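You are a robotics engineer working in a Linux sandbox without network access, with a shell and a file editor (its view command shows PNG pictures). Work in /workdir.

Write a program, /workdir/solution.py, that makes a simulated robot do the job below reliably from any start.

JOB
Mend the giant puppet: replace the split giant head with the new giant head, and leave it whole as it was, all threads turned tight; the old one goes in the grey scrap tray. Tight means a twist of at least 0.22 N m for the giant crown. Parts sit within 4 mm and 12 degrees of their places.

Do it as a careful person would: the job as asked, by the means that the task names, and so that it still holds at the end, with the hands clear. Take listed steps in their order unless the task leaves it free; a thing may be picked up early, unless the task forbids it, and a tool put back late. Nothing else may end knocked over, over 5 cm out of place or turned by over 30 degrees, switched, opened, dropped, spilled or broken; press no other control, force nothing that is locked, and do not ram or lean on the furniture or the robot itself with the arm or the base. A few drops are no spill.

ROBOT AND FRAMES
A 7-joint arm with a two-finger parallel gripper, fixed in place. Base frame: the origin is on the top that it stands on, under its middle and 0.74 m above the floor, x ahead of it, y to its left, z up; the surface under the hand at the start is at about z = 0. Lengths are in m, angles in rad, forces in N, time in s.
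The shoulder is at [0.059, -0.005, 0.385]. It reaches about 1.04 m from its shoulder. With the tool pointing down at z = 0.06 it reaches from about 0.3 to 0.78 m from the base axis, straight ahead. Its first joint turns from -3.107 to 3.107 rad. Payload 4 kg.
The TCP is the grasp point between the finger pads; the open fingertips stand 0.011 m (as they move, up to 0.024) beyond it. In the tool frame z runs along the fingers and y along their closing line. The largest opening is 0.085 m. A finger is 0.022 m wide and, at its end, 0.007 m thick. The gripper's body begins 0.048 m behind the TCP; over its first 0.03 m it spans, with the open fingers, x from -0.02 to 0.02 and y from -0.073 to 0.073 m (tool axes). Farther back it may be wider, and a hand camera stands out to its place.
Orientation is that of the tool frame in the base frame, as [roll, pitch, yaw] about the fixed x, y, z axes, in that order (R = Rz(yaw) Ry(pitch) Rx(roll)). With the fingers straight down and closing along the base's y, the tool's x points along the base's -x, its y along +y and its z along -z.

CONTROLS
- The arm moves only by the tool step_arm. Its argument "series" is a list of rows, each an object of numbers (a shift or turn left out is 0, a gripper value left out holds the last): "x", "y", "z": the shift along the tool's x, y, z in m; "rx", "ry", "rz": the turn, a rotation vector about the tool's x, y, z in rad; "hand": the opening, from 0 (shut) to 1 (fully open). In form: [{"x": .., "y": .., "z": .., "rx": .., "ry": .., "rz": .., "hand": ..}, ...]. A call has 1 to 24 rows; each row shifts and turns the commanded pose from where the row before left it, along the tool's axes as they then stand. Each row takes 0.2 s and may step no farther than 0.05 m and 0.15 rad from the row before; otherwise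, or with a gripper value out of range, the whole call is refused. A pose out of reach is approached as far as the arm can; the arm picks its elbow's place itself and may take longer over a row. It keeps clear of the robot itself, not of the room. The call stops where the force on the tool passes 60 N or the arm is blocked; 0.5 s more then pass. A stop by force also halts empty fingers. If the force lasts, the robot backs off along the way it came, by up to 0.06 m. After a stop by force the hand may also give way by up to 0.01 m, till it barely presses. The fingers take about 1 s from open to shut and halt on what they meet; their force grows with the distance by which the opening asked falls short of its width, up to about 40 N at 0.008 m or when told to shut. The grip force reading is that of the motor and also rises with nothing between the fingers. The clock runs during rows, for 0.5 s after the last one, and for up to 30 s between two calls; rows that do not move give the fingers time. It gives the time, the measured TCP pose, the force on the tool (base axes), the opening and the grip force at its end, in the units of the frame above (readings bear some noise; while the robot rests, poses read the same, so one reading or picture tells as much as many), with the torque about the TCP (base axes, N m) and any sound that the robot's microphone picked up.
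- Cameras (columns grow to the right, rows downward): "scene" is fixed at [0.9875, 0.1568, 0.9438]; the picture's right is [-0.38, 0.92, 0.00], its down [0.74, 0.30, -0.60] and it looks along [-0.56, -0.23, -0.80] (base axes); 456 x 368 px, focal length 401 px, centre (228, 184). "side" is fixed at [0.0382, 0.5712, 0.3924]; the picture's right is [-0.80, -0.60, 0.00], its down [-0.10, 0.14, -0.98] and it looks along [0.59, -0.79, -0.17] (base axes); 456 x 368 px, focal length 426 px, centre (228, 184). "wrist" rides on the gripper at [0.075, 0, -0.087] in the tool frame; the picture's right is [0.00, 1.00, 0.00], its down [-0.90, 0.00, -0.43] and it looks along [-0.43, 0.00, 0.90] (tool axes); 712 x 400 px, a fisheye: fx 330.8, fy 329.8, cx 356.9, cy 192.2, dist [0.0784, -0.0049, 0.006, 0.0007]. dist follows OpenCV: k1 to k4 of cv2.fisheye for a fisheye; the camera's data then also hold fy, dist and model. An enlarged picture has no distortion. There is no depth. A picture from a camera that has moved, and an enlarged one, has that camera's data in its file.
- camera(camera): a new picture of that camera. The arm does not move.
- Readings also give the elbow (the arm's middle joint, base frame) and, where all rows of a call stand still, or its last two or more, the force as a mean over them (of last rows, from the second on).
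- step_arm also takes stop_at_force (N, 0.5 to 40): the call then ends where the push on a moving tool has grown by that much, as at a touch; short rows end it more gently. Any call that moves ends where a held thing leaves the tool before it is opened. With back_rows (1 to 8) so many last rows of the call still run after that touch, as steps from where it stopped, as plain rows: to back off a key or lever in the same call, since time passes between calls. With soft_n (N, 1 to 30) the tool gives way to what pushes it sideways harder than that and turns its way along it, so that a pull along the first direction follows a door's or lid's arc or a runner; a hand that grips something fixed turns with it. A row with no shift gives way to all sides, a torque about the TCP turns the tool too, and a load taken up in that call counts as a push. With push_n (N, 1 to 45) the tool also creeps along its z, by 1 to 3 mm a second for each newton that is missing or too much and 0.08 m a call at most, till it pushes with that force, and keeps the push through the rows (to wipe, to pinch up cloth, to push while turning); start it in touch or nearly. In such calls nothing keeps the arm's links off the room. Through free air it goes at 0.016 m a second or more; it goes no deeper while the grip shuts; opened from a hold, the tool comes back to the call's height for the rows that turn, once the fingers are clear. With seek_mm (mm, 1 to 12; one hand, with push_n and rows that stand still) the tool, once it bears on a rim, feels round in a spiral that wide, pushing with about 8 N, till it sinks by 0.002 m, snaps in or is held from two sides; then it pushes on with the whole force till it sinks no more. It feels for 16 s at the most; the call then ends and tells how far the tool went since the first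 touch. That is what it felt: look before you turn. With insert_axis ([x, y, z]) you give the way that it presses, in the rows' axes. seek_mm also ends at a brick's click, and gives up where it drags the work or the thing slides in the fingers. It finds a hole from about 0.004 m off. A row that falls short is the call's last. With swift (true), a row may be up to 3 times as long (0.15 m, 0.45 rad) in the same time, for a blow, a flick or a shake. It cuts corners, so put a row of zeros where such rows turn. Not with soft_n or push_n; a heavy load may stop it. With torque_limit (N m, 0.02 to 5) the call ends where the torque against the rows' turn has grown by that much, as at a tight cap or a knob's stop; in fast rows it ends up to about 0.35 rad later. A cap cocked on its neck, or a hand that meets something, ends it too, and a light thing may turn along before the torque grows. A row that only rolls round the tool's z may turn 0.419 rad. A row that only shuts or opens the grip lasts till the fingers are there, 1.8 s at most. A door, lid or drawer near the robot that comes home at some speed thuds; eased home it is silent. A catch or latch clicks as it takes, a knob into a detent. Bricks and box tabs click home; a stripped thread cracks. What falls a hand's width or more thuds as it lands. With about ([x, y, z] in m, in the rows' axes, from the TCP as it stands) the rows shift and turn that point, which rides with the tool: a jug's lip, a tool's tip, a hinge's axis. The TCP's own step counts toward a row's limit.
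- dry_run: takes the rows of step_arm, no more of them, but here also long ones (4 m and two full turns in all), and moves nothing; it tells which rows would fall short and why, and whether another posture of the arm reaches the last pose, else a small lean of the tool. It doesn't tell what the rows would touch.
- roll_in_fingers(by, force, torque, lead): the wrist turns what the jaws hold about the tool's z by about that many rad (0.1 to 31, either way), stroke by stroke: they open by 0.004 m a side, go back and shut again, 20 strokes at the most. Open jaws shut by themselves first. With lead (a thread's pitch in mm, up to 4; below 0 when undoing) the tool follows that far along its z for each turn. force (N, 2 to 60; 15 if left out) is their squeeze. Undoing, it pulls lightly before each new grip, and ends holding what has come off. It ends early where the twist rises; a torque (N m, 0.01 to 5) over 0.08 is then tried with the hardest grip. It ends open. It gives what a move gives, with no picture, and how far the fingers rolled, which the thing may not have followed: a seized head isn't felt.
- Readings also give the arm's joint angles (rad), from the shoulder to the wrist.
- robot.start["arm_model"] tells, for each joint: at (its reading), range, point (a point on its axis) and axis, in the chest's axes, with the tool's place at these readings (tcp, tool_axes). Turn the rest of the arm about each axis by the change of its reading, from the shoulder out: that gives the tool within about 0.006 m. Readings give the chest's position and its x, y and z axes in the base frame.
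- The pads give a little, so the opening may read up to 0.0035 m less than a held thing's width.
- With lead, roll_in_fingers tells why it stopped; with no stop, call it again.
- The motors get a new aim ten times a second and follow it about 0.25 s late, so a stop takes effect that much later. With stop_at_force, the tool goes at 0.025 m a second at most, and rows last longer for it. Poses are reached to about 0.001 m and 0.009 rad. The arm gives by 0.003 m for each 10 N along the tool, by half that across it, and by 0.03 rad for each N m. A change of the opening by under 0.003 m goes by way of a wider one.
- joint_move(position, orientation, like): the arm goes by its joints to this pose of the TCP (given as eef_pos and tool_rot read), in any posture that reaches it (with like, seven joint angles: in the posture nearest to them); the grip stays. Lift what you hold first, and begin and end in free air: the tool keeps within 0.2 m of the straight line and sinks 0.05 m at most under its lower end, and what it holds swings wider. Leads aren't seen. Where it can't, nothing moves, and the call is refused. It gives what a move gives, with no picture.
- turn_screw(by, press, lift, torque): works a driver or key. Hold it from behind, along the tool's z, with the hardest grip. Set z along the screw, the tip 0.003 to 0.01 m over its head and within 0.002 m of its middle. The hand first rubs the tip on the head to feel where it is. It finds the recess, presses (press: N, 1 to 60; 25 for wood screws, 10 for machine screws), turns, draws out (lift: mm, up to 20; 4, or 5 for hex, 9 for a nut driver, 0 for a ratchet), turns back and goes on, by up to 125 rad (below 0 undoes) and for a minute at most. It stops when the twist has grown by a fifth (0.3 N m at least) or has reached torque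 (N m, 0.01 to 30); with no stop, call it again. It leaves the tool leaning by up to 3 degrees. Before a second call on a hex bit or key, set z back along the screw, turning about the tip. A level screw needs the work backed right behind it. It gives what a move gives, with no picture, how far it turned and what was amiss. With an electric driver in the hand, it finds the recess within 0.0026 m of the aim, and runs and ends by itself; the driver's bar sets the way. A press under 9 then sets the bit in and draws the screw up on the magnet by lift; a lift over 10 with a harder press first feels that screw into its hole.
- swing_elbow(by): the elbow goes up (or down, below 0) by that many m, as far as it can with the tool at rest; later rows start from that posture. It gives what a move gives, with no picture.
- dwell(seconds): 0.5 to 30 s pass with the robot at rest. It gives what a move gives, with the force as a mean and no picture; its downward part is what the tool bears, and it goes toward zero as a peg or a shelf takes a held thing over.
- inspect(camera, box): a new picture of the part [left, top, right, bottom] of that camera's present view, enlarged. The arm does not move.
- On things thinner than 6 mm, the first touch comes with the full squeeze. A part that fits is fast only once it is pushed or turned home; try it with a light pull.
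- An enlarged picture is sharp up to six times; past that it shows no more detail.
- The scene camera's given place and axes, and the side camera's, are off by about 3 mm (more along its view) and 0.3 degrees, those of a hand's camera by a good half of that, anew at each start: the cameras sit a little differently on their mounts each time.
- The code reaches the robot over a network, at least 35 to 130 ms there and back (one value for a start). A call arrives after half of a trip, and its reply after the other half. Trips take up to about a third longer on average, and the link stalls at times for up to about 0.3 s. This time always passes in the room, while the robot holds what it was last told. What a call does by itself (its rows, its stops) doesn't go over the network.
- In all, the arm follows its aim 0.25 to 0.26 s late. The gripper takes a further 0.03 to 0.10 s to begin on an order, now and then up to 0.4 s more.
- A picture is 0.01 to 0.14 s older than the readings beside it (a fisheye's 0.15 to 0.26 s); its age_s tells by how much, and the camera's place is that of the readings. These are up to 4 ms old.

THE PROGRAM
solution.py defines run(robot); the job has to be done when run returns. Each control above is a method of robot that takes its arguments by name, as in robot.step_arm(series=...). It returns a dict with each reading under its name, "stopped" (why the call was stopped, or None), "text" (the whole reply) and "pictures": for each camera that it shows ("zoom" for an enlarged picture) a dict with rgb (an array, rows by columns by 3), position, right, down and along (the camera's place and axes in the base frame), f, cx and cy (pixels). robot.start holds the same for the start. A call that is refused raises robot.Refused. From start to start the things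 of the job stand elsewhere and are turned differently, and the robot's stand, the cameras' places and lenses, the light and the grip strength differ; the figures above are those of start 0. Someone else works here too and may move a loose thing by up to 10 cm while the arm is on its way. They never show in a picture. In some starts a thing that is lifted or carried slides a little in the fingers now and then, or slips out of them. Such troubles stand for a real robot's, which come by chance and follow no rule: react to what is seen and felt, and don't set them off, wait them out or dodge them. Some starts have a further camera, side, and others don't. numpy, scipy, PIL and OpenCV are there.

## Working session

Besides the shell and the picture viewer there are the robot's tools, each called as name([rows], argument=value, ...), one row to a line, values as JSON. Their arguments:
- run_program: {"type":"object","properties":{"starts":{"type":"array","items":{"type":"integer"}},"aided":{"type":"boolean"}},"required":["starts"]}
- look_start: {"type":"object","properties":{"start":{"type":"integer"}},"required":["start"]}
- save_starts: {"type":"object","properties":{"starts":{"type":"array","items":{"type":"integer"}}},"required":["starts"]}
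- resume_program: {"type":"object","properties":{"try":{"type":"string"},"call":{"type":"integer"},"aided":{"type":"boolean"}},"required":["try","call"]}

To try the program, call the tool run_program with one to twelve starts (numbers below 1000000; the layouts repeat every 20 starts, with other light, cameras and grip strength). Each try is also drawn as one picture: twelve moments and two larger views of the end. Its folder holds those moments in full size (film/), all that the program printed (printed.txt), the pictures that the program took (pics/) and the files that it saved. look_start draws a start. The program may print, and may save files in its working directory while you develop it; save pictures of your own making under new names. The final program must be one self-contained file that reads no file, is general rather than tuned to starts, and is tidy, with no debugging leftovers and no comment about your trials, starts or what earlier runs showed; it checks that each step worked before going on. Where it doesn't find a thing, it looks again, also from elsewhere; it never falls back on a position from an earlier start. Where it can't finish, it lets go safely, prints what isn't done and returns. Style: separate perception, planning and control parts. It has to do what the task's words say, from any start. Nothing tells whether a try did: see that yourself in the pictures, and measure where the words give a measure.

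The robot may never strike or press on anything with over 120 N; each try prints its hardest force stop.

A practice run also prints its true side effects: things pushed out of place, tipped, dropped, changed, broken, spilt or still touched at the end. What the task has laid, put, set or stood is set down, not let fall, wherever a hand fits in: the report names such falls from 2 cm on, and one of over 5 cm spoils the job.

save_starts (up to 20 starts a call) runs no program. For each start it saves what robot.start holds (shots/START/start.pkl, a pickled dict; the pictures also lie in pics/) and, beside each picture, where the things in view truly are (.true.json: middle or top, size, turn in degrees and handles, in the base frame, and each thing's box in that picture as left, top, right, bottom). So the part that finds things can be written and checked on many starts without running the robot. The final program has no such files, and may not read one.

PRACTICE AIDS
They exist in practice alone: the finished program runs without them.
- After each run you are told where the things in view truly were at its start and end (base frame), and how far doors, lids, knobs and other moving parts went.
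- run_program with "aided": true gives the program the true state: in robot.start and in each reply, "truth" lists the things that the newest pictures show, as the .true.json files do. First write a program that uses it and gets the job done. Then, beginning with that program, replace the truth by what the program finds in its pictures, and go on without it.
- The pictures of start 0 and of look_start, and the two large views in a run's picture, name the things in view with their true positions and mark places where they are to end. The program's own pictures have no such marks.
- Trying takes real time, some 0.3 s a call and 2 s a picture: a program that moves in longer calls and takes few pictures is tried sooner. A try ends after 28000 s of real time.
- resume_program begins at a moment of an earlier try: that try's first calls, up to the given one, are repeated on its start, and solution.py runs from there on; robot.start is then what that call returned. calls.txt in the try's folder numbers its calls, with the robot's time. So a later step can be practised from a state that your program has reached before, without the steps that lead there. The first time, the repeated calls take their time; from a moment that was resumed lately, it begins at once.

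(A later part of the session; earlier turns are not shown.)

```bash
cd /workdir; sed -n 612,1150p dev/main.py
```

```text
    """The wrist camera, with what has been learnt about its colour cast and its place on the hand."""

    def __init__(self, robot, arm):
        self.robot, self.arm = robot, arm
        self.table, self.offset = None, np.zeros(3)

    def shoot(self, covers=(), target=None, radius=0.0):
        """A shot, enlarged around target; the gripper and the given point sets count as hiding what is behind."""
        self.arm.rest()
        hand = self.arm.pose
        data = self.robot.camera(camera='wrist')['pictures']['wrist']
        wide, zoom = Picture(data, hand.R @ self.offset), None
        self.table = table_tone(data['rgb'], self.table)
        hidden = np.any([wide.silhouette(hand(points), 0.0005) for points in gripper_blocks(round(self.arm.width / MM))]
                        + [wide.silhouette(points, 0.004) for points in covers], 0)
        if target is not None:
            middle, half = wide.project(target), wide.f[0] * radius / norm(target - wide.pose.p)
            low, high = np.clip([middle - half, middle + half], 0, wide.size).astype(int)
            if (high - low).min() > 12:
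                data = self.robot.inspect(camera='wrist', box=[*low.tolist(), *high.tolist()])['pictures']['zoom']
                zoom = Picture(data, hand.R @ self.offset)
        return Shot(wide, self.table, hidden, zoom)

    def calibrate(self, sightings, height):
        """Learns the camera's offset from (hand, seen place) pairs of one point of known height; returns the point."""
        A = np.vstack([np.c_[np.eye(3)[:, :2], -hand.R] for hand, _ in sightings])
        b = np.concatenate([place - height * UP for _, place in sightings])
        solution = np.linalg.lstsq(A, b, rcond=None)[0]
        if abs(A @ solution - b).max() > 0.003 or norm(solution[2:]) > 0.015:
            raise Mishap('the views of the crown disagree')
        self.offset = self.offset + solution[2:]
        return np.r_[solution[:2], height]


class Thing:
    """One thing of the job and where it was last seen (None while that isn't known)."""

    def __init__(self, name, shape):
        self.name, self.shape, self.pose = name, shape, None

    @property
    def centre(self):
        return self.pose(self.shape.centre)

    @property
    def points(self):
        return self.pose(self.shape.points)


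class Ground:
    """A height map of what else stands about: space is free where the table was seen through it."""

    CELL, CORNER, CELLS = 0.005, np.array([-0.3, -0.9]), (280, 360)
    TALL, SMALL = 0.3, 0.06

    def __init__(self):
        self.places = np.dstack([np.moveaxis(np.indices(self.CELLS), 0, -1) * self.CELL + self.CORNER, np.zeros(self.CELLS)])
        self.height = np.full(self.CELLS, np.nan, np.float32)

    def cells(self, points):
        index = np.rint((points[..., :2] - self.CORNER) / self.CELL).astype(int)
        return tuple(np.moveaxis(np.clip(index, 0, np.subtract(self.CELLS, 1)), -1, 0))

    def update(self, shot, known):
        """Takes in a shot; the known point sets are no part of the map."""
        clear, taken, unseen = range(3)
        state = cv2.morphologyEx((shot.odds[..., TABLE] < 0.4).astype(np.uint8), cv2.MORPH_OPEN, np.ones((6, 6)))
        _, labels, stats, _ = cv2.connectedComponentsWithStats(1 - state)
        state[(stats[:, cv2.CC_STAT_AREA] < 0.05 * state.size)[labels] & (labels > 0)] = unseen     # gold can pass for wood
        for points in known:
            state[shot.wide.silhouette(points, 0.008)] = clear
        state[cv2.dilate(shot.hidden.astype(np.uint8), np.ones((13, 13))) > 0] = unseen
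        ceiling, eye = np.full(self.CELLS, self.TALL, np.float32), shot.wide.pose.p
        steep = norm((self.places - eye)[..., :2]) < 2.5 * eye[2]       # grazing views tell little
        for z in np.linspace(0.24, 0, 13):
            if z < eye[2] - 0.05:
                ceiling[steep & (shot.wide.read(state, self.places + z * UP, unseen) == clear)] = z
        ground = np.where(steep, shot.wide.read(state, self.places, unseen), unseen)
        height = np.where(np.isnan(self.height) & (ground == unseen), np.nan, np.fmin(self.height, ceiling))
        self.height = np.where(ground == taken, np.maximum(height, np.minimum(ceiling, self.SMALL)), height)

    def bar(self, points):
        """Notes that something may reach up to the lowest of these points in each cell."""
        lowest = np.full(self.CELLS, np.inf, np.float32)
        np.minimum.at(lowest, self.cells(points), points[:, 2])
        lowest = cv2.erode(lowest, np.ones((5, 5)))
        self.height = np.where(lowest < self.TALL, np.fmax(self.height, lowest + 0.01), self.height)

    def relief(self, things, margin):
        """The map with the given things drawn in, everything widened by a margin."""
        height = np.nan_to_num(self.height, nan=self.SMALL)
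        for thing in things:
            height[self.cells(thing.points)] = 0
        for thing in things:
            np.maximum.at(height, self.cells(thing.points), thing.points[:, 2])
        return cv2.dilate(height, cv2.getStructuringElement(cv2.MORPH_ELLIPSE, (2 * round(margin / self.CELL) + 1,) * 2))

    def clearance(self, relief, points):
        return (points[:, 2] - relief[self.cells(points)]).min()

    def room(self, things, floor=0.0):
        """For each cell, how far it is to anything that stands higher than floor."""
        return cv2.distanceTransform((self.relief(things, 0) < floor + 0.002).astype(np.uint8), cv2.DIST_L2, 5) * self.CELL


# ======================================================================================
# Planning
# ======================================================================================

HOVER = 0.07                                # the hand looks from this far before it closes in
FULL_OPENING = 0.085
OPENING = {HEAD: 0.078, CROWN: 0.068}       # with room on both sides of the part
CROWN_GRIP = 0.0245                         # the TCP over the foot of a standing crown
MAX_LEAN = 1.25
TWELVE = np.arange(12) * np.pi / 6
TWENTY_FOUR = np.arange(24) * np.pi / 12
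RING = 0.33, 0.64                           # the distances from the shoulder at which parts are handled best

# A grip and where it takes the part: to its goal, to a better place on the table, or dragged into the open.
Plan = namedtuple('Plan', 'hand opening target purpose')
DELIVER, PUT_RIGHT, DRAG = range(3)


def cheapest(options):
    """The options whose first item, the cost, is finite, from the lowest cost up."""
    return sorted((option for option in options if option[0] < np.inf), key=lambda option: option[0])


def standing(pose):
    return pose.tilt < 0.35


def upside_down(pose):
    return pose.tilt > np.pi - 0.35


def grips(thing, heading):
    """Ways to take a part, as (cost, hand pose). The closing line is level and crosses the part's axis."""
    pose, is_head = thing.pose, thing.shape is HEAD
    leans, ways = np.arange(-6, 9) * 0.15, []
    if standing(pose):
        leans = np.arange(-4, 5) * 0.15
        for k, angle in enumerate(TWELVE):
            if not is_head:
                ways.append((0, heading + angle, CROWN_GRIP, 0))
            elif k % 6 == 0:                                                # over the ears
                ways.append((0, bearing(pose.R[:, 0]) + angle, 0.060, 0))
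            else:                                                           # by the ring, clear of the nose
                ways.append((1, bearing(pose.R[:, 0]) + angle, 0.075, 0))
    elif upside_down(pose):                                                 # by the neck
        ways = [(0, heading + angle, 0.010, 0.010) for angle in TWELVE]
    else:                                                                   # lying, by the ring or the band
        ways = [(30 * back, bearing(pose.R[:, 2]) + side, 0.066 if is_head else 0.016, back)
                for side in (0, np.pi) for back in (0.004, 0.008, 0.012)]
    return [(cost, hand_pose(pose([0, 0, height]), yaw, lean).backed(back))
            for cost, yaw, height, back in ways for lean in leans]


def rough_grips(thing):
    """Yields (cost, hand pose, opening) that get a part between the fingers anyhow, with little to spare."""
    points = thing.points
    for yaw, lean, sway in product(TWENTY_FOUR, (0, 0.3, -0.3, 0.6, -0.6), (0, 0.25, -0.25)):
        hand = hand_pose(thing.centre, yaw, lean) * Pose(np.zeros(3), turn([sway, 0, 0]))
        x, y, _ = hand.inverse()(points).T
        low, high = np.percentile(y[abs(x) < 0.016], (0, 100))
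        if high - low + 0.009 <= FULL_OPENING:
            skew = abs(np.sin(2 * np.arccos(np.clip(hand.R[:, 1] @ thing.pose.R[:, 2], -1, 1))))
            for back in (0.006, 0.014):
                yield skew + 2 * abs(sway) + 50 * back, (hand * Pose([0, (low + high) / 2, 0])).backed(back), high - low + 0.009


def tipped(R, tilt):
    """These axes with z brought to the given tilt by the shortest way."""
    hinge = level(bearing(R[:, 2]) + np.pi / 2)
    return turn(hinge * (tilt - Pose(np.zeros(3), R).tilt)) @ R


class Planner:
    """Chooses grips, places and paths that are in reach and clear of everything known."""

    def __init__(self, arm, ground, things, leaflet):
        self.arm, self.ground, self.things, self.leaflet = arm, ground, things, leaflet

    def others(self, thing):
        return [other for other in self.things + [self.leaflet] if other is not thing and other.pose]

    def heading(self, p):
        return bearing(p - self.arm.shoulder)

    def twist(self, hand):
        """How far the hand is turned from facing away from the base."""
        return wrap(hand_yaw(hand) - self.heading(hand.p))

    def strain(self, hand):
        """How awkward a pose and the look from behind it are for the arm; infinite if out of reach."""
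        arm = posture(hand, self.arm.shoulder)
        near, far = sorted((arm.reach, norm(hand.backed(WRIST + HOVER).p - self.arm.shoulder)))
        twist, lean = abs(self.twist(hand)), np.pi - hand.tilt
        if twist > 2.25 or lean > MAX_LEAN or near < 0.255 or far > 0.715 or np.cos(arm.bend) * np.cos(arm.sway) < np.cos(1.95):
            return np.inf
        overbent = max(0.2 - arm.bend, 0)   # past the forearm's line the arm swings its elbow out
        return 0.15 * twist ** 2 + 1.5 * lean ** 2 + 5 * lean * overbent + 20 * max(0.29 - near, far - 0.68, 0)

    def is_clear(self, hand, opening, relief):
        """Whether the hand has room at this pose, open and shut, and on its way in."""
        wide, shut = hand_points(round(opening / MM)), hand_points(round(opening / MM) - 26)
        forearm = hand([0, 0, -WRIST]) + [0.13 * level(a) for a in range(7)]
        points = np.vstack([hand(shut), forearm] + [hand.backed(HOVER * k / 3)(wide) for k in range(4)])
        if self.leaflet.pose and self.leaflet.pose.inverse()(points)[:, 0].min() < -0.18:    # a wall may be behind it
            return False
        return self.ground.clearance(relief, points) > 0.0005

    def choose(self, thing, targets, hands, purpose, max_lean=MAX_LEAN):
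        """The easiest plan among (cost, hand) that take the thing as it stands and (cost, target), or None."""
        tight, roomy = (self.ground.relief(self.others(thing), margin) for margin in (0.005, 0.02))
        opening, ups, options = OPENING[thing.shape], np.array([target.R[2] for _, target in targets]).reshape(-1, 3), []
        for cost, hand in hands:
            cost += self.strain(hand)
            if cost < np.inf and self.is_clear(hand, opening, tight):
                cost += 0.5 * (not self.is_clear(hand, opening, roomy))
                grip = thing.pose.inverse() * hand
                for k in np.flatnonzero(-ups @ grip.R[:, 2] > np.cos(max_lean)):
                    extra, target = targets[k]
                    end = target * grip
                    options.append((cost + extra + self.strain(end), hand, target, end))
        refusals = {}
        for _, hand, target, end in cheapest(options):
            if sum(refusals.values()) > 40:
                break
            if refusals.get(hand, 0) < 3 and self.is_clear(end.raised(0.002), opening, tight) and self.is_smooth(hand, end):
                if self.can_reach(hand.backed(HOVER), hand, end.raised(0.02), end, end.backed(HOVER)):
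                    return Plan(hand, opening, target, purpose)
                refusals[hand] = refusals.get(hand, 0) + 1
        return None

    def choose_drag(self, thing, floor):
        """The easiest plan that draws a hemmed-in part along its floor into the open, or None."""
        others, points, centre = self.others(thing), thing.points + 0.004 * UP, thing.centre
        bare, tight, room = self.ground.relief(others, 0), self.ground.relief(others, 0.005), self.ground.room(others, floor)

        def snags(shift):
            return (points[:, 2] < bare[self.ground.cells(points + shift)]).sum()

        def cramp(shift):
            radius = norm((centre + shift - self.arm.shoulder)[:2])
            return 60 * max(0.1 - room[self.ground.cells(centre + shift)], 0) + 30 * max(RING[0] - radius, radius - RING[1], 0)

        lanes = [list(takewhile(lambda shift: snags(shift) <= snags(0), np.outer(np.arange(1, 13) * 0.01, level(angle))))
                 for angle in TWENTY_FOUR]
        hands = cheapest((cost + self.strain(hand), hand, opening) for cost, hand, opening in rough_grips(thing))
        options = []
        for cost, hand, opening in islice((way for way in hands if self.is_clear(*way[1:], tight)), 30):
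            body = hand(hand_points(round(opening / MM)))
            for lane in lanes:
                options += [(cost + cramp(shift) + 8 * norm(shift), hand, opening, shift)
                            for shift in takewhile(lambda shift: self.ground.clearance(tight, body + shift) > 0, lane)
                            if cramp(shift) < cramp(0) - 0.3]
        clear = (option for option in cheapest(options) if self.is_clear(Pose(option[3]) * option[1], option[2], tight))
        for _, hand, opening, shift in islice(clear, 40):
            end = Pose(shift) * hand
            if self.strain(end) < np.inf and self.can_reach(hand.backed(HOVER), hand, end, end.backed(HOVER)):
                return Plan(hand, opening, Pose(shift) * thing.pose, DRAG)
        return None

    def place(self, thing, hold, targets):
        """The easiest of (cost, target) for a held thing. If it has slid, the fingers may land a little before it."""
        relief = self.ground.relief(self.others(thing), 0.005)
        ends = [(cost, target, target * hold.inverse()) for cost, target in targets]
        options = cheapest((cost + self.strain(end), target, end) for cost, target, end in ends)
        for gap in (0.002, 0.008, 0.015):
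            clear = (option for option in options if self.is_clear(option[2].raised(gap), OPENING[thing.shape], relief))
            for _, target, end in islice(clear, 12):
                if self.can_reach(end.raised(0.02), end, end.backed(HOVER)):
                    return target
        return None

    def is_smooth(self, start, goal):
        """Whether the wrist is no more overbent on the way than at its ends."""
        bends = [posture(pose, self.arm.shoulder).bend for pose in self.sweep(start, goal, 7)]
        return min(bends) > min(bends[0], bends[-1], 0.1) - 0.15

    def can_reach(self, *stops):
        """Whether the arm gets through these poses in turn, from where it is."""
        poses = []
        for a, b in zip((self.arm.aim,) + stops, stops):
            long = norm(a.p - b.p) > 0.1 or norm(rotvec(a.R.T @ b.R)) > 0.3
            poses += self.sweep(a, b, 10 if long else 2)[1:]
        return self.arm.can_follow(poses)

    def table_places(self, thing, near):
        """Poses on free parts of the table as (cost, pose): standing if possible, else handy for that."""
        room = self.ground.room(self.others(thing))[::8, ::8].ravel()
        spots = self.ground.places[::8, ::8].reshape(-1, 3)
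        radius = norm((spots - self.arm.shoulder)[:, :2])
        costs = 4 * norm((spots - near)[:, :2]) + 30 * np.maximum(0.1 - room, 0)
        usable = np.flatnonzero((room > 0.06) & (radius > RING[0]) & (radius < RING[1]))
        chosen = []
        for k in usable[np.argsort(costs[usable])]:
            if all(norm(spots[k] - spots[other]) > 0.05 for other in chosen):
                chosen.append(k)
        R, stances = thing.pose.R, []
        if upside_down(thing.pose):         # it is laid down first, toward any side
            stances = [(0, tipped(turn(level(self.heading(thing.centre) + angle)) @ R, 1.5)) for angle in TWELVE]
        else:
            stances = [(0, tipped(R, 0))]
            if not standing(thing.pose):    # a crown rights itself from a slant
                stances += [(12, R)] + [(5 * tilt, tipped(R, tilt)) for tilt in (0.2, 0.4) if thing.shape is CROWN]
        relief = self.ground.relief(self.others(thing), 0.015)

        @lru_cache(None)
        def awkwardness(k, direction):
            """The cost of standing up a part that lies on spot k with its top toward a direction (degrees)."""
            yaw, p = np.radians(direction), spots[k] + 0.04 * UP
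            hands = hand_pose(p, yaw, -0.9), hand_pose(p, yaw + np.pi, 0.9)
            strains = [self.strain(hand) for hand in hands if self.is_clear(hand, OPENING[thing.shape], relief)]
            return min(strains + [12]) + 3 * abs(np.cos(yaw - self.heading(p))) + 60 * max(0.1 - room[k], 0)

        places = []
        for (extra, R), k, yaw in product(stances, chosen[:20], TWELVE):
            pose = thing.shape.resting(turn(yaw * UP) @ R, spots[k], 0)
            later = awkwardness(k, round(np.degrees(bearing(pose.R[:, 2])), -1)) if pose.tilt > 1 else 0
            places.append((costs[k] + extra + later, pose))
        return places

    def tray_places(self, thing, tray):
        """Poses in the tray as (cost, pose), the way up that the thing is now."""
        relief = self.ground.relief(self.others(thing), 0.005)
        R, places = tipped(thing.pose.R, 0) if standing(thing.pose) else thing.pose.R, []
        for x in (0, -0.025, 0.025):
            for y in (0, -0.018, 0.018):
                for yaw in TWENTY_FOUR:
                    pose = thing.shape.resting(turn(yaw * UP) @ R, tray.pose([x, y, 0]), TRAY_FLOOR)
                    if self.ground.clearance(relief, pose(thing.shape.points)) > -0.002:
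                        places.append((30 * np.hypot(x, y), pose))
        return places

    def sweep(self, start, goal, count):
        """Poses from start to goal on a curve about the base that never winds the wrist up."""
        ends, shoulder = (start, goal), self.arm.shoulder
        heading, twist = self.heading(start.p), [self.twist(end) for end in ends]
        swing = wrap(self.heading(goal.p) - heading)
        polar = np.array([np.r_[norm((end.p - shoulder)[:2]), end.p[2], angle, rotvec(hand_pose(end.p, hand_yaw(end)).R.T @ end.R)]
                          for end, angle in zip(ends, twist)])
        poses = []
        for t in np.linspace(0, 1, count):
            radius, z, angle, *lean = polar[0] + t * (polar[1] - polar[0])
            p = np.r_[(shoulder + radius * level(heading + t * swing))[:2], z]
            poses.append(hand_pose(p, heading + t * swing + angle) * Pose(np.zeros(3), turn(lean)))
        return poses

    def path(self, goal, load=None, hold=None):
        """A way to the goal over everything on the table. A load is kept low, lest it fall far."""
        start = self.arm.aim
        points = hand_points(round(self.arm.width / MM))
        if load:
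            points = np.vstack([points, hold(load.shape.points[::3])])
        relief = self.ground.relief(self.others(load), 0.03)
        length = norm((goal.p - start.p)[:2]) + 0.15 * abs(self.twist(goal) - self.twist(start)) + 0.15 * abs(goal.tilt - start.tilt)
        poses = self.sweep(start, goal, int(length / 0.017) + 2)
        z = np.array([pose.p[2] for pose in poses])
        least = z + 0.018 - [self.ground.clearance(relief, pose(points)) for pose in poses]
        wanted = np.maximum(least, z.min() if load else np.maximum(z, 0.14))
        wanted[[0, -1]] = np.maximum(least, z)[[0, -1]]
        along = np.linspace(0, length, len(poses))
        wanted = (wanted - 2 * abs(along[:, None] - along)).max(1)
        return [pose.raised(rise) for pose, rise in zip(poses, wanted - z)] + [goal]


# ======================================================================================
# Control
# ======================================================================================

class Arm:
    """Moves in base-frame poses. The arm's rows add up from its last order, so that aim is kept track of."""

    def __init__(self, robot):
        self.robot, self.reading = robot, robot.start
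        self.shoulder = np.add(robot.start['chest position'], robot.start['arm_model']['point'][1])
        self.aim, self.loaded, self.tare = self.pose, False, 0.0

    @property
    def pose(self):
        return Pose(self.reading['eef_pos'], Rotation.from_euler('xyz', self.reading['tool_rot']).as_matrix())

    @property
    def width(self):
        return self.reading['width']

    @property
    def twist(self):
        """The torque about the vertical beyond that on the free fingers, positive against a clockwise turn."""
        return self.reading['ft_torque'][2] - self.tare

    @property
    def wound(self):
        """Whether the upper arm has rolled so far that joints may run into their ends."""
        return abs(self.reading['joint angles'][2]) > 0.9

    @staticmethod
    def row(step):
        return dict(zip(('x', 'y', 'z', 'rx', 'ry', 'rz'), map(float, np.r_[step.p, rotvec(step.R)])))

    def send(self, rows, **options):
        self.reading = self.robot.step_arm(series=rows, **options)
        if self.loaded and self.width < 0.012:
            self.aim, self.loaded = self.pose, False
            raise Mishap('it slipped out of the fingers')

    def follow(self, poses, step=0.03, roll=0.13, **options):
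        """Goes through poses in rows of at most step (m) and roll (rad). False if a stop that was asked for came."""
        poses = list(poses)
        for _ in range(20):
            rows = []
            while poses and len(rows) < 24:
                whole = self.aim.inverse() * poses[0]
                spin = rotvec(whole.R)
                limit = roll if norm(spin[:2]) < 1e-6 else min(roll, 0.13)
                count = max(1, np.ceil(max(norm(whole.p) / step, norm(spin) / limit) - 1e-6))
                part = Pose(whole.p / count, turn(spin / count))
                rows.append(self.row(part))
                self.aim = self.aim * part
                if count == 1:
                    poses.pop(0)
            self.send(rows, **options)
            stopped = self.reading['stopped']
            if stopped or 'out of reach' in self.reading['text'] or options.keys() & {'soft_n', 'push_n'}:
                self.aim = self.pose
            elif not poses:
                error = self.aim.inverse() * self.pose
                self.aim = self.aim * Pose(0.3 * error.p, turn(0.3 * rotvec(error.R)))
            if stopped and not options:
                raise Mishap(f'the arm was stopped: {stopped}')
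            if stopped or not poses:
                return not stopped
        raise Mishap('the arm makes no headway')

    def move(self, goal, step=0.02, **options):
        return self.follow([goal], step, **options)

    def settle(self, goal, **options):
        """Brings the hand as exactly as it goes to a goal close by."""
        for _ in range(4):
            error = goal.inverse() * self.pose
            if norm(error.p) < 0.0005 and norm(rotvec(error.R)) < 0.012:
                break
            if not self.move(goal, 0.004, **options):
                return False
        return True

    def screw(self, angle, axis, roll, **options):
        """Turns about the upright line through axis (counterclockwise above 0), rising as the thread does."""
        start, count = self.aim, int(np.ceil(abs(angle) / roll - 1e-6))
        return self.follow([start.turned(a * UP, axis).raised(PITCH * a / (2 * np.pi))
                            for a in np.linspace(0, angle, count + 1)[1:]], roll=roll * 1.01, **options)

    def spin(self, angle):
        """Rolls quickly about the tool's own axis."""
        self.follow([self.aim * Pose(np.zeros(3), turn(angle * UP))], roll=0.4)

    def jump(self, goal):
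        """Goes to a goal high up by the joints, into the posture with the elbow up and the wrist unwound."""
        self.reading = self.robot.joint_move(position=goal.p.tolist(), like=[float(hand_yaw(goal)), 0.1, 0, 1.5, 0, 1.1, 0],
                                             orientation=Rotation.from_matrix(goal.R).as_euler('xyz').tolist())
        self.aim = self.pose

    def unwind(self):
        """Undoes what the joints have drifted by; the hand must be high up."""
        joints = self.reading['joint angles']
        if abs(joints[2]) > 0.4 or abs(joints[4]) > 0.7:
            with suppress(self.robot.Refused):
                self.jump(self.pose)

    def mind_elbow(self):
        """Lifts a sagging elbow. With the wrist straight that would wind it up, so then only if it must be."""
        height, straight = self.reading['elbow'][2], abs(self.reading['joint angles'][5]) < 0.4
        if height < posture(self.pose, self.shoulder).elbow - 0.07 and (height < 0.48 or not straight):
            with suppress(self.robot.Refused):
                self.reading = self.robot.swing_elbow(by=0.3)
                self.aim = self.pose

    def can_follow(self, poses):
        rows = [self.row(a.inverse() * b) for a, b in zip([self.aim] + poses, poses)]
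        try:
            return 'fall short' not in self.robot.dry_run(series=rows)['text']
        except self.robot.Refused:
            return False

    def rest(self, rows=1, **options):
        self.send([{}] * rows, **options)
        if options:
            self.aim = self.pose

    def open(self, width):
        self.loaded = False
        self.send([{'hand': min(width / FULL_OPENING, 1)}])

    def shut(self):
        self.tare = self.reading['ft_torque'][2]
        self.send([{'hand': 0}])
        self.loaded = self.width > 0.02
        if not self.loaded:
            raise Mishap('the fingers shut on nothing')


# ======================================================================================
# The job
# ======================================================================================

GOOD = 0.55                 # the quality of a match that is believed
STROKE = 2.4                # rad that the wrist turns the crown in one grip
SNUG = 0.15                 # N m: the twist that tells that the crown is down
TIGHT, ENOUGH = 0.36, 0.27  # N m: the twist aimed for, and the least that is accepted

# Where to look over the table from: heading off the puppet's, radius of the TCP, lean.
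VANTAGES = [(0, 0.50, 0.42), (0.15, 0.36, 0.15), (0.6, 0.42, 0.42), (-0.4, 0.40, 0.42), (0.1, 0.62, 0.65), (1.1, 0.38, 0.3)]


class Mender:
    def __init__(self, robot):
        self.robot, self.arm, self.ground = robot, Arm(robot), Ground()
        self.camera = Camera(robot, self.arm)
        self.things = [Thing('puppet', BODY), Thing('tray', TRAY), Thing('split head', HEAD),
                       Thing('new head', HEAD), Thing('crown', CROWN)]
        self.body, self.tray, self.old, self.new, self.crown = self.things
        self.leaflet = Thing('leaflet', LEAFLET)
        self.planner = Planner(self.arm, self.ground, self.things, self.leaflet)
        self.held = self.hold = None    # the thing in the fingers and its pose in the tool frame
        self.facing = np.eye(3)         # the way the head faces, in the axes of the puppet's plate

    # ---- knowing where things are ----

    def seat(self, height):
        return self.body.pose.raised(height)

    def on_post(self, thing):
        return bool(thing.pose) and norm((thing.pose.p - self.body.pose.p)[:2]) < 0.012 and thing.pose.p[2] > 0.09

    def in_tray(self, place):
        return bool(self.tray.pose) and (abs(self.tray.pose.inverse()(place)[:2]) < (0.072, 0.057)).all()
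```

```bash
cd /workdir; sed -n 1150,1700p dev/main.py
```

```text
        return bool(self.tray.pose) and (abs(self.tray.pose.inverse()(place)[:2]) < (0.072, 0.057)).all()

    def floor(self, place):
        """The height of what a part at this place would rest on."""
        if self.body.pose and (abs(self.body.pose.inverse()(place)[:2]) < (0.052, 0.062)).all():
            return PLATE_TOP
        return TRAY_FLOOR if self.in_tray(place) else 0.0

    def figure(self):
        """The points of the puppet above its plate, with whatever sits on its post."""
        points = np.vstack([thing.points for thing in self.things if thing is self.body or self.on_post(thing)])
        return points[points[:, 2] > PLATE_TOP + 0.001]

    def look(self, thing=None):
        """A shot, enlarged on a thing if one is given."""
        covers = []
        if self.held and thing is not self.held:
            covers.append((self.arm.pose * self.hold)(self.held.shape.points))
        if self.body.pose and not (thing and (thing in (self.body, self.held) or self.on_post(thing))):
            covers.append(self.figure())
        if thing is None:
            return self.camera.shoot(covers)
        return self.camera.shoot(covers, thing.centre, thing.shape.radius + 0.012)

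    def note_ground(self, shot):
        known = [thing.points for thing in self.things if thing.pose and thing is not self.body and not self.on_post(thing)]
        self.ground.update(shot, known + [self.body.points[self.body.points[:, 2] < PLATE_TOP + 0.001]])

    def note_leaflet(self, shot):
        """Looks for a leaflet that leans back from the puppet: the hand has room over its face."""
        sides = [self.body.pose * Pose(np.zeros(3), turn(angle * UP)) for angle in TWELVE[::3]]
        best = best_of(track(shot, LEAFLET, side * Pose([-0.17, 0, 0]), STANDING) for side in sides)
        if best.quality > GOOD and best.edges > 0.3:
            self.leaflet.pose = best.pose * Pose([0.008, 0, 0])     # with a margin before it

    def sightings(self, shot, thing):
        """Yields the poses in which a shot seems to show a loose thing, the nearest to where it was first."""
        is_part = thing is not self.tray
        rivals = [other.centre for other in self.planner.others(thing) if is_part and other.shape in (HEAD, CROWN)]
        last, places = thing.pose, patches(shot, thing.shape)
        if last:
            centre = thing.centre
            places = [centre] + sorted((p for p in places if 0.01 < norm((p - centre)[:2]) < 0.16), key=lambda p: norm(p - centre))
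        for place in places:
            built_up = is_part and self.ground.height[self.ground.cells(place)] > 0.2 and not self.in_tray(place)
            if not built_up and all(norm(place - rival) > 0.025 for rival in rivals):
                match = search(shot, thing.shape, place, self.floor(place) if is_part else 0.0, last=last)
                if match.quality > GOOD and match.alone > 0.6 and all(
                        norm(match.pose(thing.shape.centre) - rival) > 0.03 for rival in rivals):
                    yield match.pose
            last = None

    def observe(self, thing):
        """Looks closely at a thing from where the hand is. True if it is seen. A fallen head is told by its paint."""
        shot, mounted = self.look(thing), self.on_post(thing)
        for guess in [thing.pose] if mounted else self.sightings(shot, thing):
            match = track(shot, thing.shape, guess, FREE if mounted else slack_at_rest(guess))
            fallen_head = thing.shape is HEAD and 1.0 < match.pose.tilt < 2.0
            if match.quality > GOOD and not (fallen_head and is_chipped(shot, match.pose) != (thing is self.old)):
                thing.pose = match.pose
                if not mounted:
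                    self.note_ground(shot)
                return True
        return False

    def spot(self, shot, thing):
        """Finds a thing in a wide shot and makes sure of it in an enlarged one."""
        last = thing.pose
        for pose in self.sightings(shot, thing):
            thing.pose = pose
            if self.observe(thing):
                return True
        thing.pose = last
        return False

    def vantage(self, heading, offset, radius, lean):
        p = self.arm.shoulder + radius * level(heading + offset)
        return hand_pose(np.r_[p[:2], 0.48], heading + offset, lean)

    def overview(self, *wanted):
        """Looks over the table, from as many sides as it takes to see the wanted things."""
        missing = list(wanted)
        for sweep in range(2):
            for vantage in VANTAGES:
                self.travel(self.vantage(self.planner.heading(self.body.pose.p), *vantage))
                self.arm.unwind()
                shot = self.look()
                if not self.leaflet.pose:
                    self.note_leaflet(shot)
                for thing in self.things[1:]:
                    if thing.pose and thing not in wanted and not self.on_post(thing):
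                        thing.pose = next(self.sightings(shot, thing), thing.pose)
                missing = [thing for thing in missing if not self.spot(shot, thing)]
                self.note_ground(shot)
                if not missing:
                    return
            for thing in missing:
                thing.pose = None
        raise Impossible(f'the {missing[0].name} is nowhere to be seen')

    def look_on_post(self, thing):
        """Looks whether a part sits or hangs on the post, and notes its pose if it does."""
        self.travel(hand_pose(self.body.pose.p + (0.32 if thing.shape is HEAD else 0.29) * UP, self.planner.heading(self.body.pose.p)))
        upright = [R for R in thing.shape.rests if R[2, 2] > 0.99]
        ways = {CROWN: [(THREAD_START, upright)],
                HEAD: [(HEAD_SEAT, upright), (POST_TOP - 0.003, upright), (POST_TOP - 0.008, ASKEW)]}[thing.shape]
        thing.pose = self.seat(ways[0][0])
        shot = self.look(thing)
        guesses = [search(shot, thing.shape, self.body.pose.p, *way).pose for way in ways]
        best = best_of(track(shot, thing.shape, guess, FREE) for guess in guesses if guess)
        thing.pose = best.pose
        lookalike = thing.shape is CROWN and best.edges < GOOD      # a bare head's top is gold too
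        if lookalike or best.quality < GOOD or not self.on_post(thing):
            thing.pose = None
        return bool(thing.pose)

    def check_hold(self):
        """Sees how the held part sits in the fingers now."""
        thing = self.held
        thing.pose = self.arm.pose * self.hold
        shot = self.look(thing)
        guess = self.arm.pose * self.hold
        best = track_held(shot, thing.shape, guess, self.arm.pose)
        if best.quality < GOOD:
            raise Mishap(f'the {thing.name} is not to be made out in the fingers')
        if thing.shape is CROWN:    # it is round, so its turn about its own axis is left as it was
            axes = guess.R[:, 2], best.pose.R[:, 2]
            best.pose.R = turn(np.cross(*axes) / np.sinc(np.arccos(min(np.dot(*axes), 1)) / np.pi)) @ guess.R
        thing.pose, self.hold = best.pose, self.arm.pose.inverse() * best.pose

    # ---- handling things ----

    def travel(self, goal):
        path = self.planner.path(goal, self.held, self.hold)
        leaning = max(np.pi - pose.tilt for pose in path) > 0.5
        leg = 5 if leaning else len(path)
        self.arm.mind_elbow()
        for k in range(0, len(path), leg):
            self.arm.follow(path[k:k + leg], 0.02 if self.held else 0.03)
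            if leaning:
                self.arm.mind_elbow()
        if norm(self.arm.pose.p - goal.p) > 0.015:
            raise Mishap('the arm did not get there')

    def carry(self, target):
        self.travel(target * self.hold.inverse())

    def align(self, target):
        """Brings the held part exactly to a pose close by. False if it touches something on the way."""
        for _ in range(3):
            self.check_hold()
            error = target.inverse() * self.held.pose
            if norm(error.p) < 0.0007 and norm(rotvec(error.R)) < 0.02:
                break
            if not self.arm.settle(target * self.hold.inverse(), stop_at_force=5):
                return False
        return True

    def take(self, thing):
        self.arm.shut()
        self.held, self.hold = thing, self.arm.pose.inverse() * thing.pose

    def let_go(self, opening=None):
        thing, self.held = self.held, None
        thing.pose = self.arm.pose * self.hold
        self.arm.open(opening or OPENING[thing.shape])
        self.arm.move(self.arm.aim.backed(HOVER), 0.01)

    def plan_grip(self, thing, targets, max_lean, keep):
        """A plan for one of targets, else one that betters how the part lies. keep favours the hand's present turn."""
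        planner = self.planner
        hands = [(cost + keep * norm(rotvec(hand.R.T @ self.arm.aim.R)), hand)
                 for cost, hand in grips(thing, planner.heading(thing.centre))]
        plan = (planner.choose(thing, targets, hands, DELIVER, max_lean)
                or planner.choose(thing, planner.table_places(thing, thing.centre), hands, PUT_RIGHT)
                or not self.on_post(thing) and planner.choose_drag(thing, self.floor(thing.centre)))
        if not plan:
            raise Impossible(f'the {thing.name} lies where the hand cannot get at it')
        return plan

    def grasp(self, thing, targets, max_lean):
        """Takes a part once it is seen to lie still; returns the plan that goes with that grip."""
        self.arm.open(OPENING[thing.shape])
        still, plan = False, None
        for _ in range(8):
            if not (still and plan.purpose == DRAG):
                plan = self.plan_grip(thing, targets(), max_lean, 0.3 * still)
            hand, hover, before = plan.hand, plan.hand.backed(HOVER), thing.centre
            if still and norm(hover.p - self.arm.aim.p) < 0.008 and norm(rotvec(hover.R.T @ self.arm.aim.R)) < 0.15:
                if abs(self.arm.width - plan.opening) > 0.002:
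                    self.arm.open(plan.opening)
                self.arm.move(hover)
                self.arm.move(hand.backed(0.045), 0.01)
                if self.arm.move(hand, 0.005, stop_at_force=6) and self.arm.settle(hand, stop_at_force=6):
                    match = track(self.look(thing), thing.shape, thing.pose, SLID)
                    if match.quality > GOOD and norm(match.pose(thing.shape.centre) - before) < 0.004:
                        self.take(thing)
                        return plan
                self.arm.move(hover, 0.01)
            else:
                self.travel(hover)
            seen = self.observe(thing)
            shift = Pose(thing.centre - before)
            still = seen and norm(shift.p) < (0.008 if plan.purpose == DRAG else 0.003)
            plan = plan._replace(hand=shift * hand, target=shift * plan.target)
            if not seen and not (self.on_post(thing) and self.look_on_post(thing)):
                self.overview(thing)
        raise Mishap(f'the {thing.name} could not be gripped')

    def drag(self, plan):
        """Draws the gripped part just over its floor to the plan's target and lets go."""
        start = self.held.centre
        shift = (plan.target(self.held.shape.centre) - start) * (1, 1, 0)
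        self.arm.move(self.arm.aim.raised(0.004), 0.002)
        self.arm.move(Pose(shift) * self.arm.aim, 0.005, stop_at_force=8)
        self.arm.move(self.arm.aim.raised(self.floor(start + shift) - self.floor(start) - 0.006), 0.002, stop_at_force=4)
        self.let_go(plan.opening)

    def lift(self):
        """Takes the held part straight up, off the post if it is on it."""
        self.held.pose = self.arm.pose * self.hold
        if self.on_post(self.held):
            for _ in range(4):
                rise = STUD_TOP + 0.006 - (self.arm.pose * self.hold).p[2]
                if rise < 0.002 or self.arm.move(self.arm.aim.raised(rise), 0.005, stop_at_force=15, soft_n=3):
                    break
            else:
                raise Mishap(f'the {self.held.name} sticks on the post')
        else:
            self.arm.move(self.arm.aim.raised(0.012), 0.004)
        self.check_hold()

    def lower(self, target):
        """Sets the held part down from just above its place and lets go."""
        self.check_hold()
        for _ in range(4):
            hand = target * self.hold.inverse()
            free = self.arm.move(hand.raised(0.016), 0.004, stop_at_force=5) and self.arm.move(hand.raised(-0.005), 0.002, stop_at_force=4)
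            self.check_hold()
            gap = self.held.points[:, 2].min() - self.floor(target.p)
            if gap < (0.003 if free else 0.017) and norm(rotvec(target.R.T @ self.held.pose.R)) < 0.1:
                return self.let_go()
            self.arm.move(self.arm.aim.raised(0.01), 0.005)
        raise Mishap(f'something is under the {self.held.name}')

    def set_aside(self):
        """Puts the held part on a free part of the table."""
        thing = self.held
        thing.pose = self.arm.pose * self.hold
        near = self.body.pose.p if thing.pose.p[2] > 0.1 else thing.centre
        target = self.planner.place(thing, self.hold, self.planner.table_places(thing, near))
        if not target:
            raise Impossible(f'there is no room for the {thing.name}')
        self.carry(target.raised(0.02))
        self.lower(target)

    def fetch(self, thing, targets, max_lean=MAX_LEAN):
        """Lifts a part, ready for one of targets(). One that has fallen or is hemmed in is first put right."""
        for _ in range(7):
            plan = self.grasp(thing, targets, max_lean)
            if plan.purpose == DRAG:
                self.drag(plan)
            else:
                self.lift()
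                if plan.purpose == DELIVER:
                    return plan.target
                self.carry(plan.target.raised(0.02))
                self.lower(plan.target)
            if not self.observe(thing) or self.arm.wound:
                self.overview(thing)
        raise Impossible(f'the {thing.name} could not be put right')

    def grip_crown(self, foot, twist):
        """Grips the crown on its stud afresh, with the wrist turned by twist."""
        axis = self.body.pose.p
        hand = hand_pose(axis + (foot + CROWN_GRIP) * UP, self.planner.heading(axis) + twist)
        self.arm.loaded, self.held = False, None
        self.arm.open(0.062)
        self.arm.spin(self.planner.twist(self.arm.aim) - twist)
        if not (self.arm.move(hand, 0.005, stop_at_force=8) and self.arm.settle(hand)):
            raise Mishap('the fingers met something beside the crown')
        self.crown.pose = self.seat(foot)
        try:
            self.take(self.crown)
        except Mishap:
            self.crown.pose = None
            raise

    def unscrew(self):
        """Turns the crown back stroke by stroke till it follows a light pull."""
        foot = np.clip(self.crown.pose.p[2], CROWN_SEAT, THREAD_START)
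        for _ in range(24):
            self.grip_crown(foot, -STROKE / 2)
            self.arm.follow([self.arm.aim.raised(PITCH * STROKE / (2 * np.pi)) * Pose(np.zeros(3), turn(-STROKE * UP))], roll=0.35)
            foot = min(foot + PITCH * STROKE / (2 * np.pi), THREAD_START)
            start = self.arm.aim
            if self.arm.move(start.raised(0.006), 0.001, stop_at_force=4):
                self.check_hold()
                if self.crown.pose.p[2] > THREAD_START + 0.003:
                    return
            self.arm.move(start, 0.002)
        self.let_go()
        raise Impossible('the crown does not come loose')

    def slide_down_post(self):
        """Threads the held head over the stud and slides it down the square post."""
        self.carry(self.seat(STUD_TOP + 0.012))
        for twist in (0, 0, 0.05, -0.05, 0.1, -0.1):
            def at(height):
                return self.seat(height).turned(twist * UP, self.body.pose.p)
            if (self.arm.pose * self.hold).p[2] > POST_TOP + 0.008:
                self.align(at(STUD_TOP + 0.004))
                self.arm.move(at(POST_TOP + 0.003) * self.hold.inverse(), 0.003, stop_at_force=5)
            if POST_TOP - 0.008 < (self.arm.pose * self.hold).p[2] <= POST_TOP + 0.008:
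                self.align(at(POST_TOP + 0.003))
            for _ in range(2):
                drop = (self.arm.pose * self.hold).p[2] - HEAD_SEAT
                if drop > 0.0015:
                    self.arm.move(self.arm.aim.raised(-drop - 0.004), 0.003, stop_at_force=8, soft_n=2)
            self.check_hold()
            if self.held.pose.p[2] < HEAD_SEAT + 0.002:
                return
            self.arm.move(self.arm.aim.raised(0.005), 0.002, stop_at_force=15, soft_n=3)
        raise Mishap('the new head does not go down the post')

    def set_on_stud(self):
        """Lowers the held crown over the stud, as far as it goes."""
        axis = self.body.pose.p
        upright = Pose(axis, tipped((self.arm.pose * self.hold).R, 0))
        spin = self.planner.heading(axis) + STROKE / 2 - hand_yaw(upright * self.hold.inverse())
        upright = upright.turned(spin * UP, axis)
        self.carry(upright.raised(STUD_TOP + 0.015))
        for attempt in range(4):
            self.align(upright.raised(STUD_TOP + 0.003))
            self.arm.move(upright.raised(CROWN_SEAT) * self.hold.inverse(), 0.002, stop_at_force=3)
            if attempt and (self.arm.pose * self.hold).p[2] > STUD_TOP - 0.004:
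                self.arm.rest(4, push_n=6, seek_mm=3)
            self.check_hold()
            if self.crown.pose.p[2] < STUD_TOP - 0.004:
                return
            self.arm.move(self.arm.aim.raised(0.006), 0.002)
        raise Mishap('the crown does not go onto the stud')

    def screw_down(self):
        """Turns the crown on stroke by stroke till the twist rises."""
        foot = THREAD_START
        for stroke in range(20):
            self.grip_crown(foot, STROKE / 2)
            push = {'push_n': 4} if stroke < 3 or foot <= CROWN_SEAT else {}
            if not self.arm.screw(-STROKE, self.body.pose.p, 0.1, torque_limit=SNUG, **push):
                return
            foot = max(foot - PITCH * STROKE / (2 * np.pi), CROWN_SEAT)
        raise Mishap('the thread of the crown does not take')

    def tighten(self):
        """Screws the crown down and on in small steps till it is tight; returns the most twist that was felt twice."""
        most = 0.0
        for twist in (0.9, 0.7, 1.1):
            if most < SNUG:
                self.screw_down()
            self.grip_crown(CROWN_SEAT, twist)
            felt = [0.0, 0.0]
            while len(felt) < 40 and sorted(felt)[-2] < TIGHT:
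                self.arm.screw(-0.02, self.body.pose.p, 0.1)
                felt.append(self.arm.twist)
            most = max(most, sorted(felt)[-2])
            if most > ENOUGH:
                break
        return most

    # ---- the steps ----

    def find_puppet(self):
        """Finds the puppet, measures its axis and the camera's offset on the crown, and finds the rest."""
        scene = self.robot.start['pictures']['scene']
        ahead = self.planner.heading(scene['position'] - scene['along'] * scene['position'][2] / scene['along'][2])
        for vantage in VANTAGES + [(-0.9, 0.36, 0.42), (1.7, 0.36, 0.42)]:
            self.arm.jump(self.vantage(ahead, *vantage))
            shot = self.camera.shoot()
            best = best_of(search(shot, PUPPET, place, 0.0) for place in patches(shot, PUPPET))
            if best.quality > 0.4 and best.alone > 0.7:
                break
        else:
            raise Impossible('the puppet is nowhere to be seen')
        self.body.pose = best.pose
        self.old.pose, self.crown.pose = self.seat(HEAD_SEAT), self.seat(CROWN_SEAT)
        self.overview(self.tray, self.new)
        axis, sightings = self.body.pose.p, []
        for twist in (1.2, 0, -1.2):
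            self.travel(hand_pose(axis + 0.275 * UP, self.planner.heading(axis) + twist))
            shot = self.look(self.crown)
            match = track(shot, CROWN, self.crown.pose, SHIFTED)
            if match.quality < GOOD:
                raise Mishap('the crown is not to be made out on the puppet')
            sightings.append((self.arm.pose, match.pose.p))
            shot.hidden |= shot.wide.silhouette(self.figure(), 0.01)
            self.note_ground(shot)
        axis = self.camera.calibrate(sightings, CROWN_SEAT) * (1, 1, 0)
        self.travel(hand_pose(axis + 0.33 * UP, self.planner.heading(axis) - STROKE / 2))
        plate = track(self.look(self.body), PUPPET, Pose(axis, self.body.pose.R), STANDING).pose
        self.body.pose = Pose(axis, turn(bearing(plate.R[:, 0]) * UP))
        self.old.pose, self.crown.pose = self.seat(HEAD_SEAT), self.seat(CROWN_SEAT)

    def take_off_crown(self):
        if self.on_post(self.crown):
            self.travel(hand_pose(self.body.pose.p + 0.27 * UP, self.planner.heading(self.body.pose.p) - STROKE / 2))
            self.unscrew()
            self.lift()
            self.set_aside()
        if not self.look_on_post(self.old):
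            raise Mishap('the top of the split head is not in view')
        quarters = round(wrap(bearing(self.old.pose.R[:, 0]) - bearing(self.body.pose.R[:, 0])) / (np.pi / 2))
        self.facing = turn(quarters * np.pi / 2 * UP)

    def scrap_old_head(self):
        if self.on_post(self.crown):
            raise Impossible('the crown is in the way')
        self.overview(self.tray, *([] if self.on_post(self.old) else [self.old]))
        try:
            target = self.fetch(self.old, lambda: self.planner.tray_places(self.old, self.tray))
        except Impossible:
            if self.old.pose and self.in_tray(self.old.centre):     # it has slipped into the tray by itself
                return
            raise
        for _ in range(4):
            self.carry(target.raised(0.05))
            before = self.tray.pose
            if not self.observe(self.tray):
                self.travel(Pose(0.03 * UP - 0.08 * level(hand_yaw(self.arm.aim))) * self.arm.aim)
                if not self.observe(self.tray):
                    raise Mishap('the tray is not where it was')
                self.carry(target.raised(0.05))
            if norm(self.tray.pose.p - before.p) < 0.006:
                break
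            self.old.pose = self.arm.pose * self.hold
            target = self.planner.place(self.old, self.hold, self.planner.tray_places(self.old, self.tray))
            if not target:
                raise Mishap('the tray is out of reach with this grip')
        self.lower(target)
        if not (self.observe(self.old) and self.in_tray(self.old.centre)):
            raise Mishap('the split head is not to be seen in the tray')

    def is_seated(self, head):
        error = (self.seat(HEAD_SEAT) * Pose(np.zeros(3), self.facing)).inverse() * head.pose
        return self.on_post(head) and abs(error.p[2]) < 0.003 and norm(rotvec(error.R)) < 0.14

    def mount_new_head(self):
        if self.on_post(self.old):
            raise Impossible('the split head is in the way')
        self.body.pose, self.facing = self.body.pose * Pose(np.zeros(3), self.facing), np.eye(3)
        if not (self.new.pose and self.is_seated(self.new)):
            if not self.on_post(self.new):
                self.overview(self.new)
            self.fetch(self.new, lambda: [(0, self.seat(HEAD_SEAT))], max_lean=0.5)
            self.slide_down_post()
            self.let_go()
            if not (self.observe(self.new) and self.is_seated(self.new)):
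                raise Mishap('the new head is not down on its seat')

    def screw_on_crown(self):
        if not (self.new.pose and self.is_seated(self.new)):
            raise Impossible('the new head is not on')
        axis = self.body.pose.p
        if self.on_post(self.crown):
            self.travel(hand_pose(axis + 0.27 * UP, self.planner.heading(axis) - STROKE / 2))
            self.unscrew()
            self.arm.move(self.arm.aim.raised(-0.008), 0.002, stop_at_force=3)
        else:
            self.overview(self.crown)
            self.fetch(self.crown, lambda: [(0, self.seat(THREAD_START).turned(a * UP, axis)) for a in range(6)], max_lean=0.1)
            self.set_on_stud()
        twist = self.tighten()
        self.let_go()
        if not (self.observe(self.crown) and self.crown.pose.p[2] < CROWN_SEAT + 0.002):
            raise Mishap('the crown went tight before it was down')
        if twist < ENOUGH:
            raise Impossible(f'the fingers got only {twist:.2f} N m onto the crown')
        print(f'The crown is tight at {twist:.2f} N m.')

    # ---- running them ----

    def recover(self):
        """Gets the hand empty and clear, and finds the part that it had."""
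        thing = self.held
        if 'blocked' in (self.arm.reading.get('stopped') or ''):
            self.ground.bar(self.arm.pose(hand_points(round(self.arm.width / MM))))
        if thing and self.arm.loaded:
            thing.pose = self.arm.pose * self.hold
            if self.on_post(thing) and thing.pose.p[2] < STUD_TOP - 0.008:
                self.let_go()
            else:
                self.arm.move(self.arm.aim.raised(0.02), 0.005, stop_at_force=15)
                self.set_aside()
                return
        else:
            self.held = None
            self.arm.rest(12)
            self.arm.open(OPENING[HEAD])
            self.arm.move(self.arm.aim.backed(0.04).raised(0.02), 0.01, stop_at_force=15)
        if thing:
            near_post = norm((self.arm.pose.p - self.body.pose.p)[:2]) < 0.2
            thing.pose = None
            if not (near_post and self.look_on_post(thing)):
                twins = [other for other in self.planner.others(thing) if other.shape is thing.shape and not self.on_post(other)]
                self.overview(*twins, thing)

    def attempt(self, step):
        """Runs a step till it has worked; returns why it didn't, or None."""
        reason, muddled = None, False
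        for _ in range(7):
            try:
                if muddled:
                    self.recover()
                step()
                return None
            except (Mishap, self.robot.Refused) as mishap:
                reason, muddled = str(mishap), True
                print(f'Trying again: {reason}.')
            except Impossible as obstacle:
                return str(obstacle)
        return reason

    def withdraw(self):
        """Leaves the hand empty and high."""
        try:
            if self.held:
                self.recover()
            if self.body.pose:
                self.travel(self.vantage(self.planner.heading(self.body.pose.p), *VANTAGES[0]))
        except (Mishap, Impossible, self.robot.Refused) as trouble:
            print(f'While withdrawing: {trouble}.')
            if self.arm.loaded:
                self.arm.move(self.arm.aim.raised(-0.3), 0.005, stop_at_force=5)
                self.let_go()

    def mend(self):
        steps = [('finding the puppet', self.find_puppet, True), ('taking the crown off', self.take_off_crown, True),
                 ('putting the split head in the tray', self.scrap_old_head, False),
                 ('mounting the new head', self.mount_new_head, False), ('screwing the crown on', self.screw_on_crown, False)]
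        undone = []
        for name, step, needed in steps:
            reason = 'an earlier step failed' if any(blocking for _, blocking in undone) else self.attempt(step)
            if reason:
                undone.append((f'{name} ({reason})', needed))
                self.withdraw()
        self.withdraw()
        print('Not done: ' + '; '.join(text for text, _ in undone) + '.' if undone else 'The puppet is mended.')


def run(robot):
    Mender(robot).mend()
```

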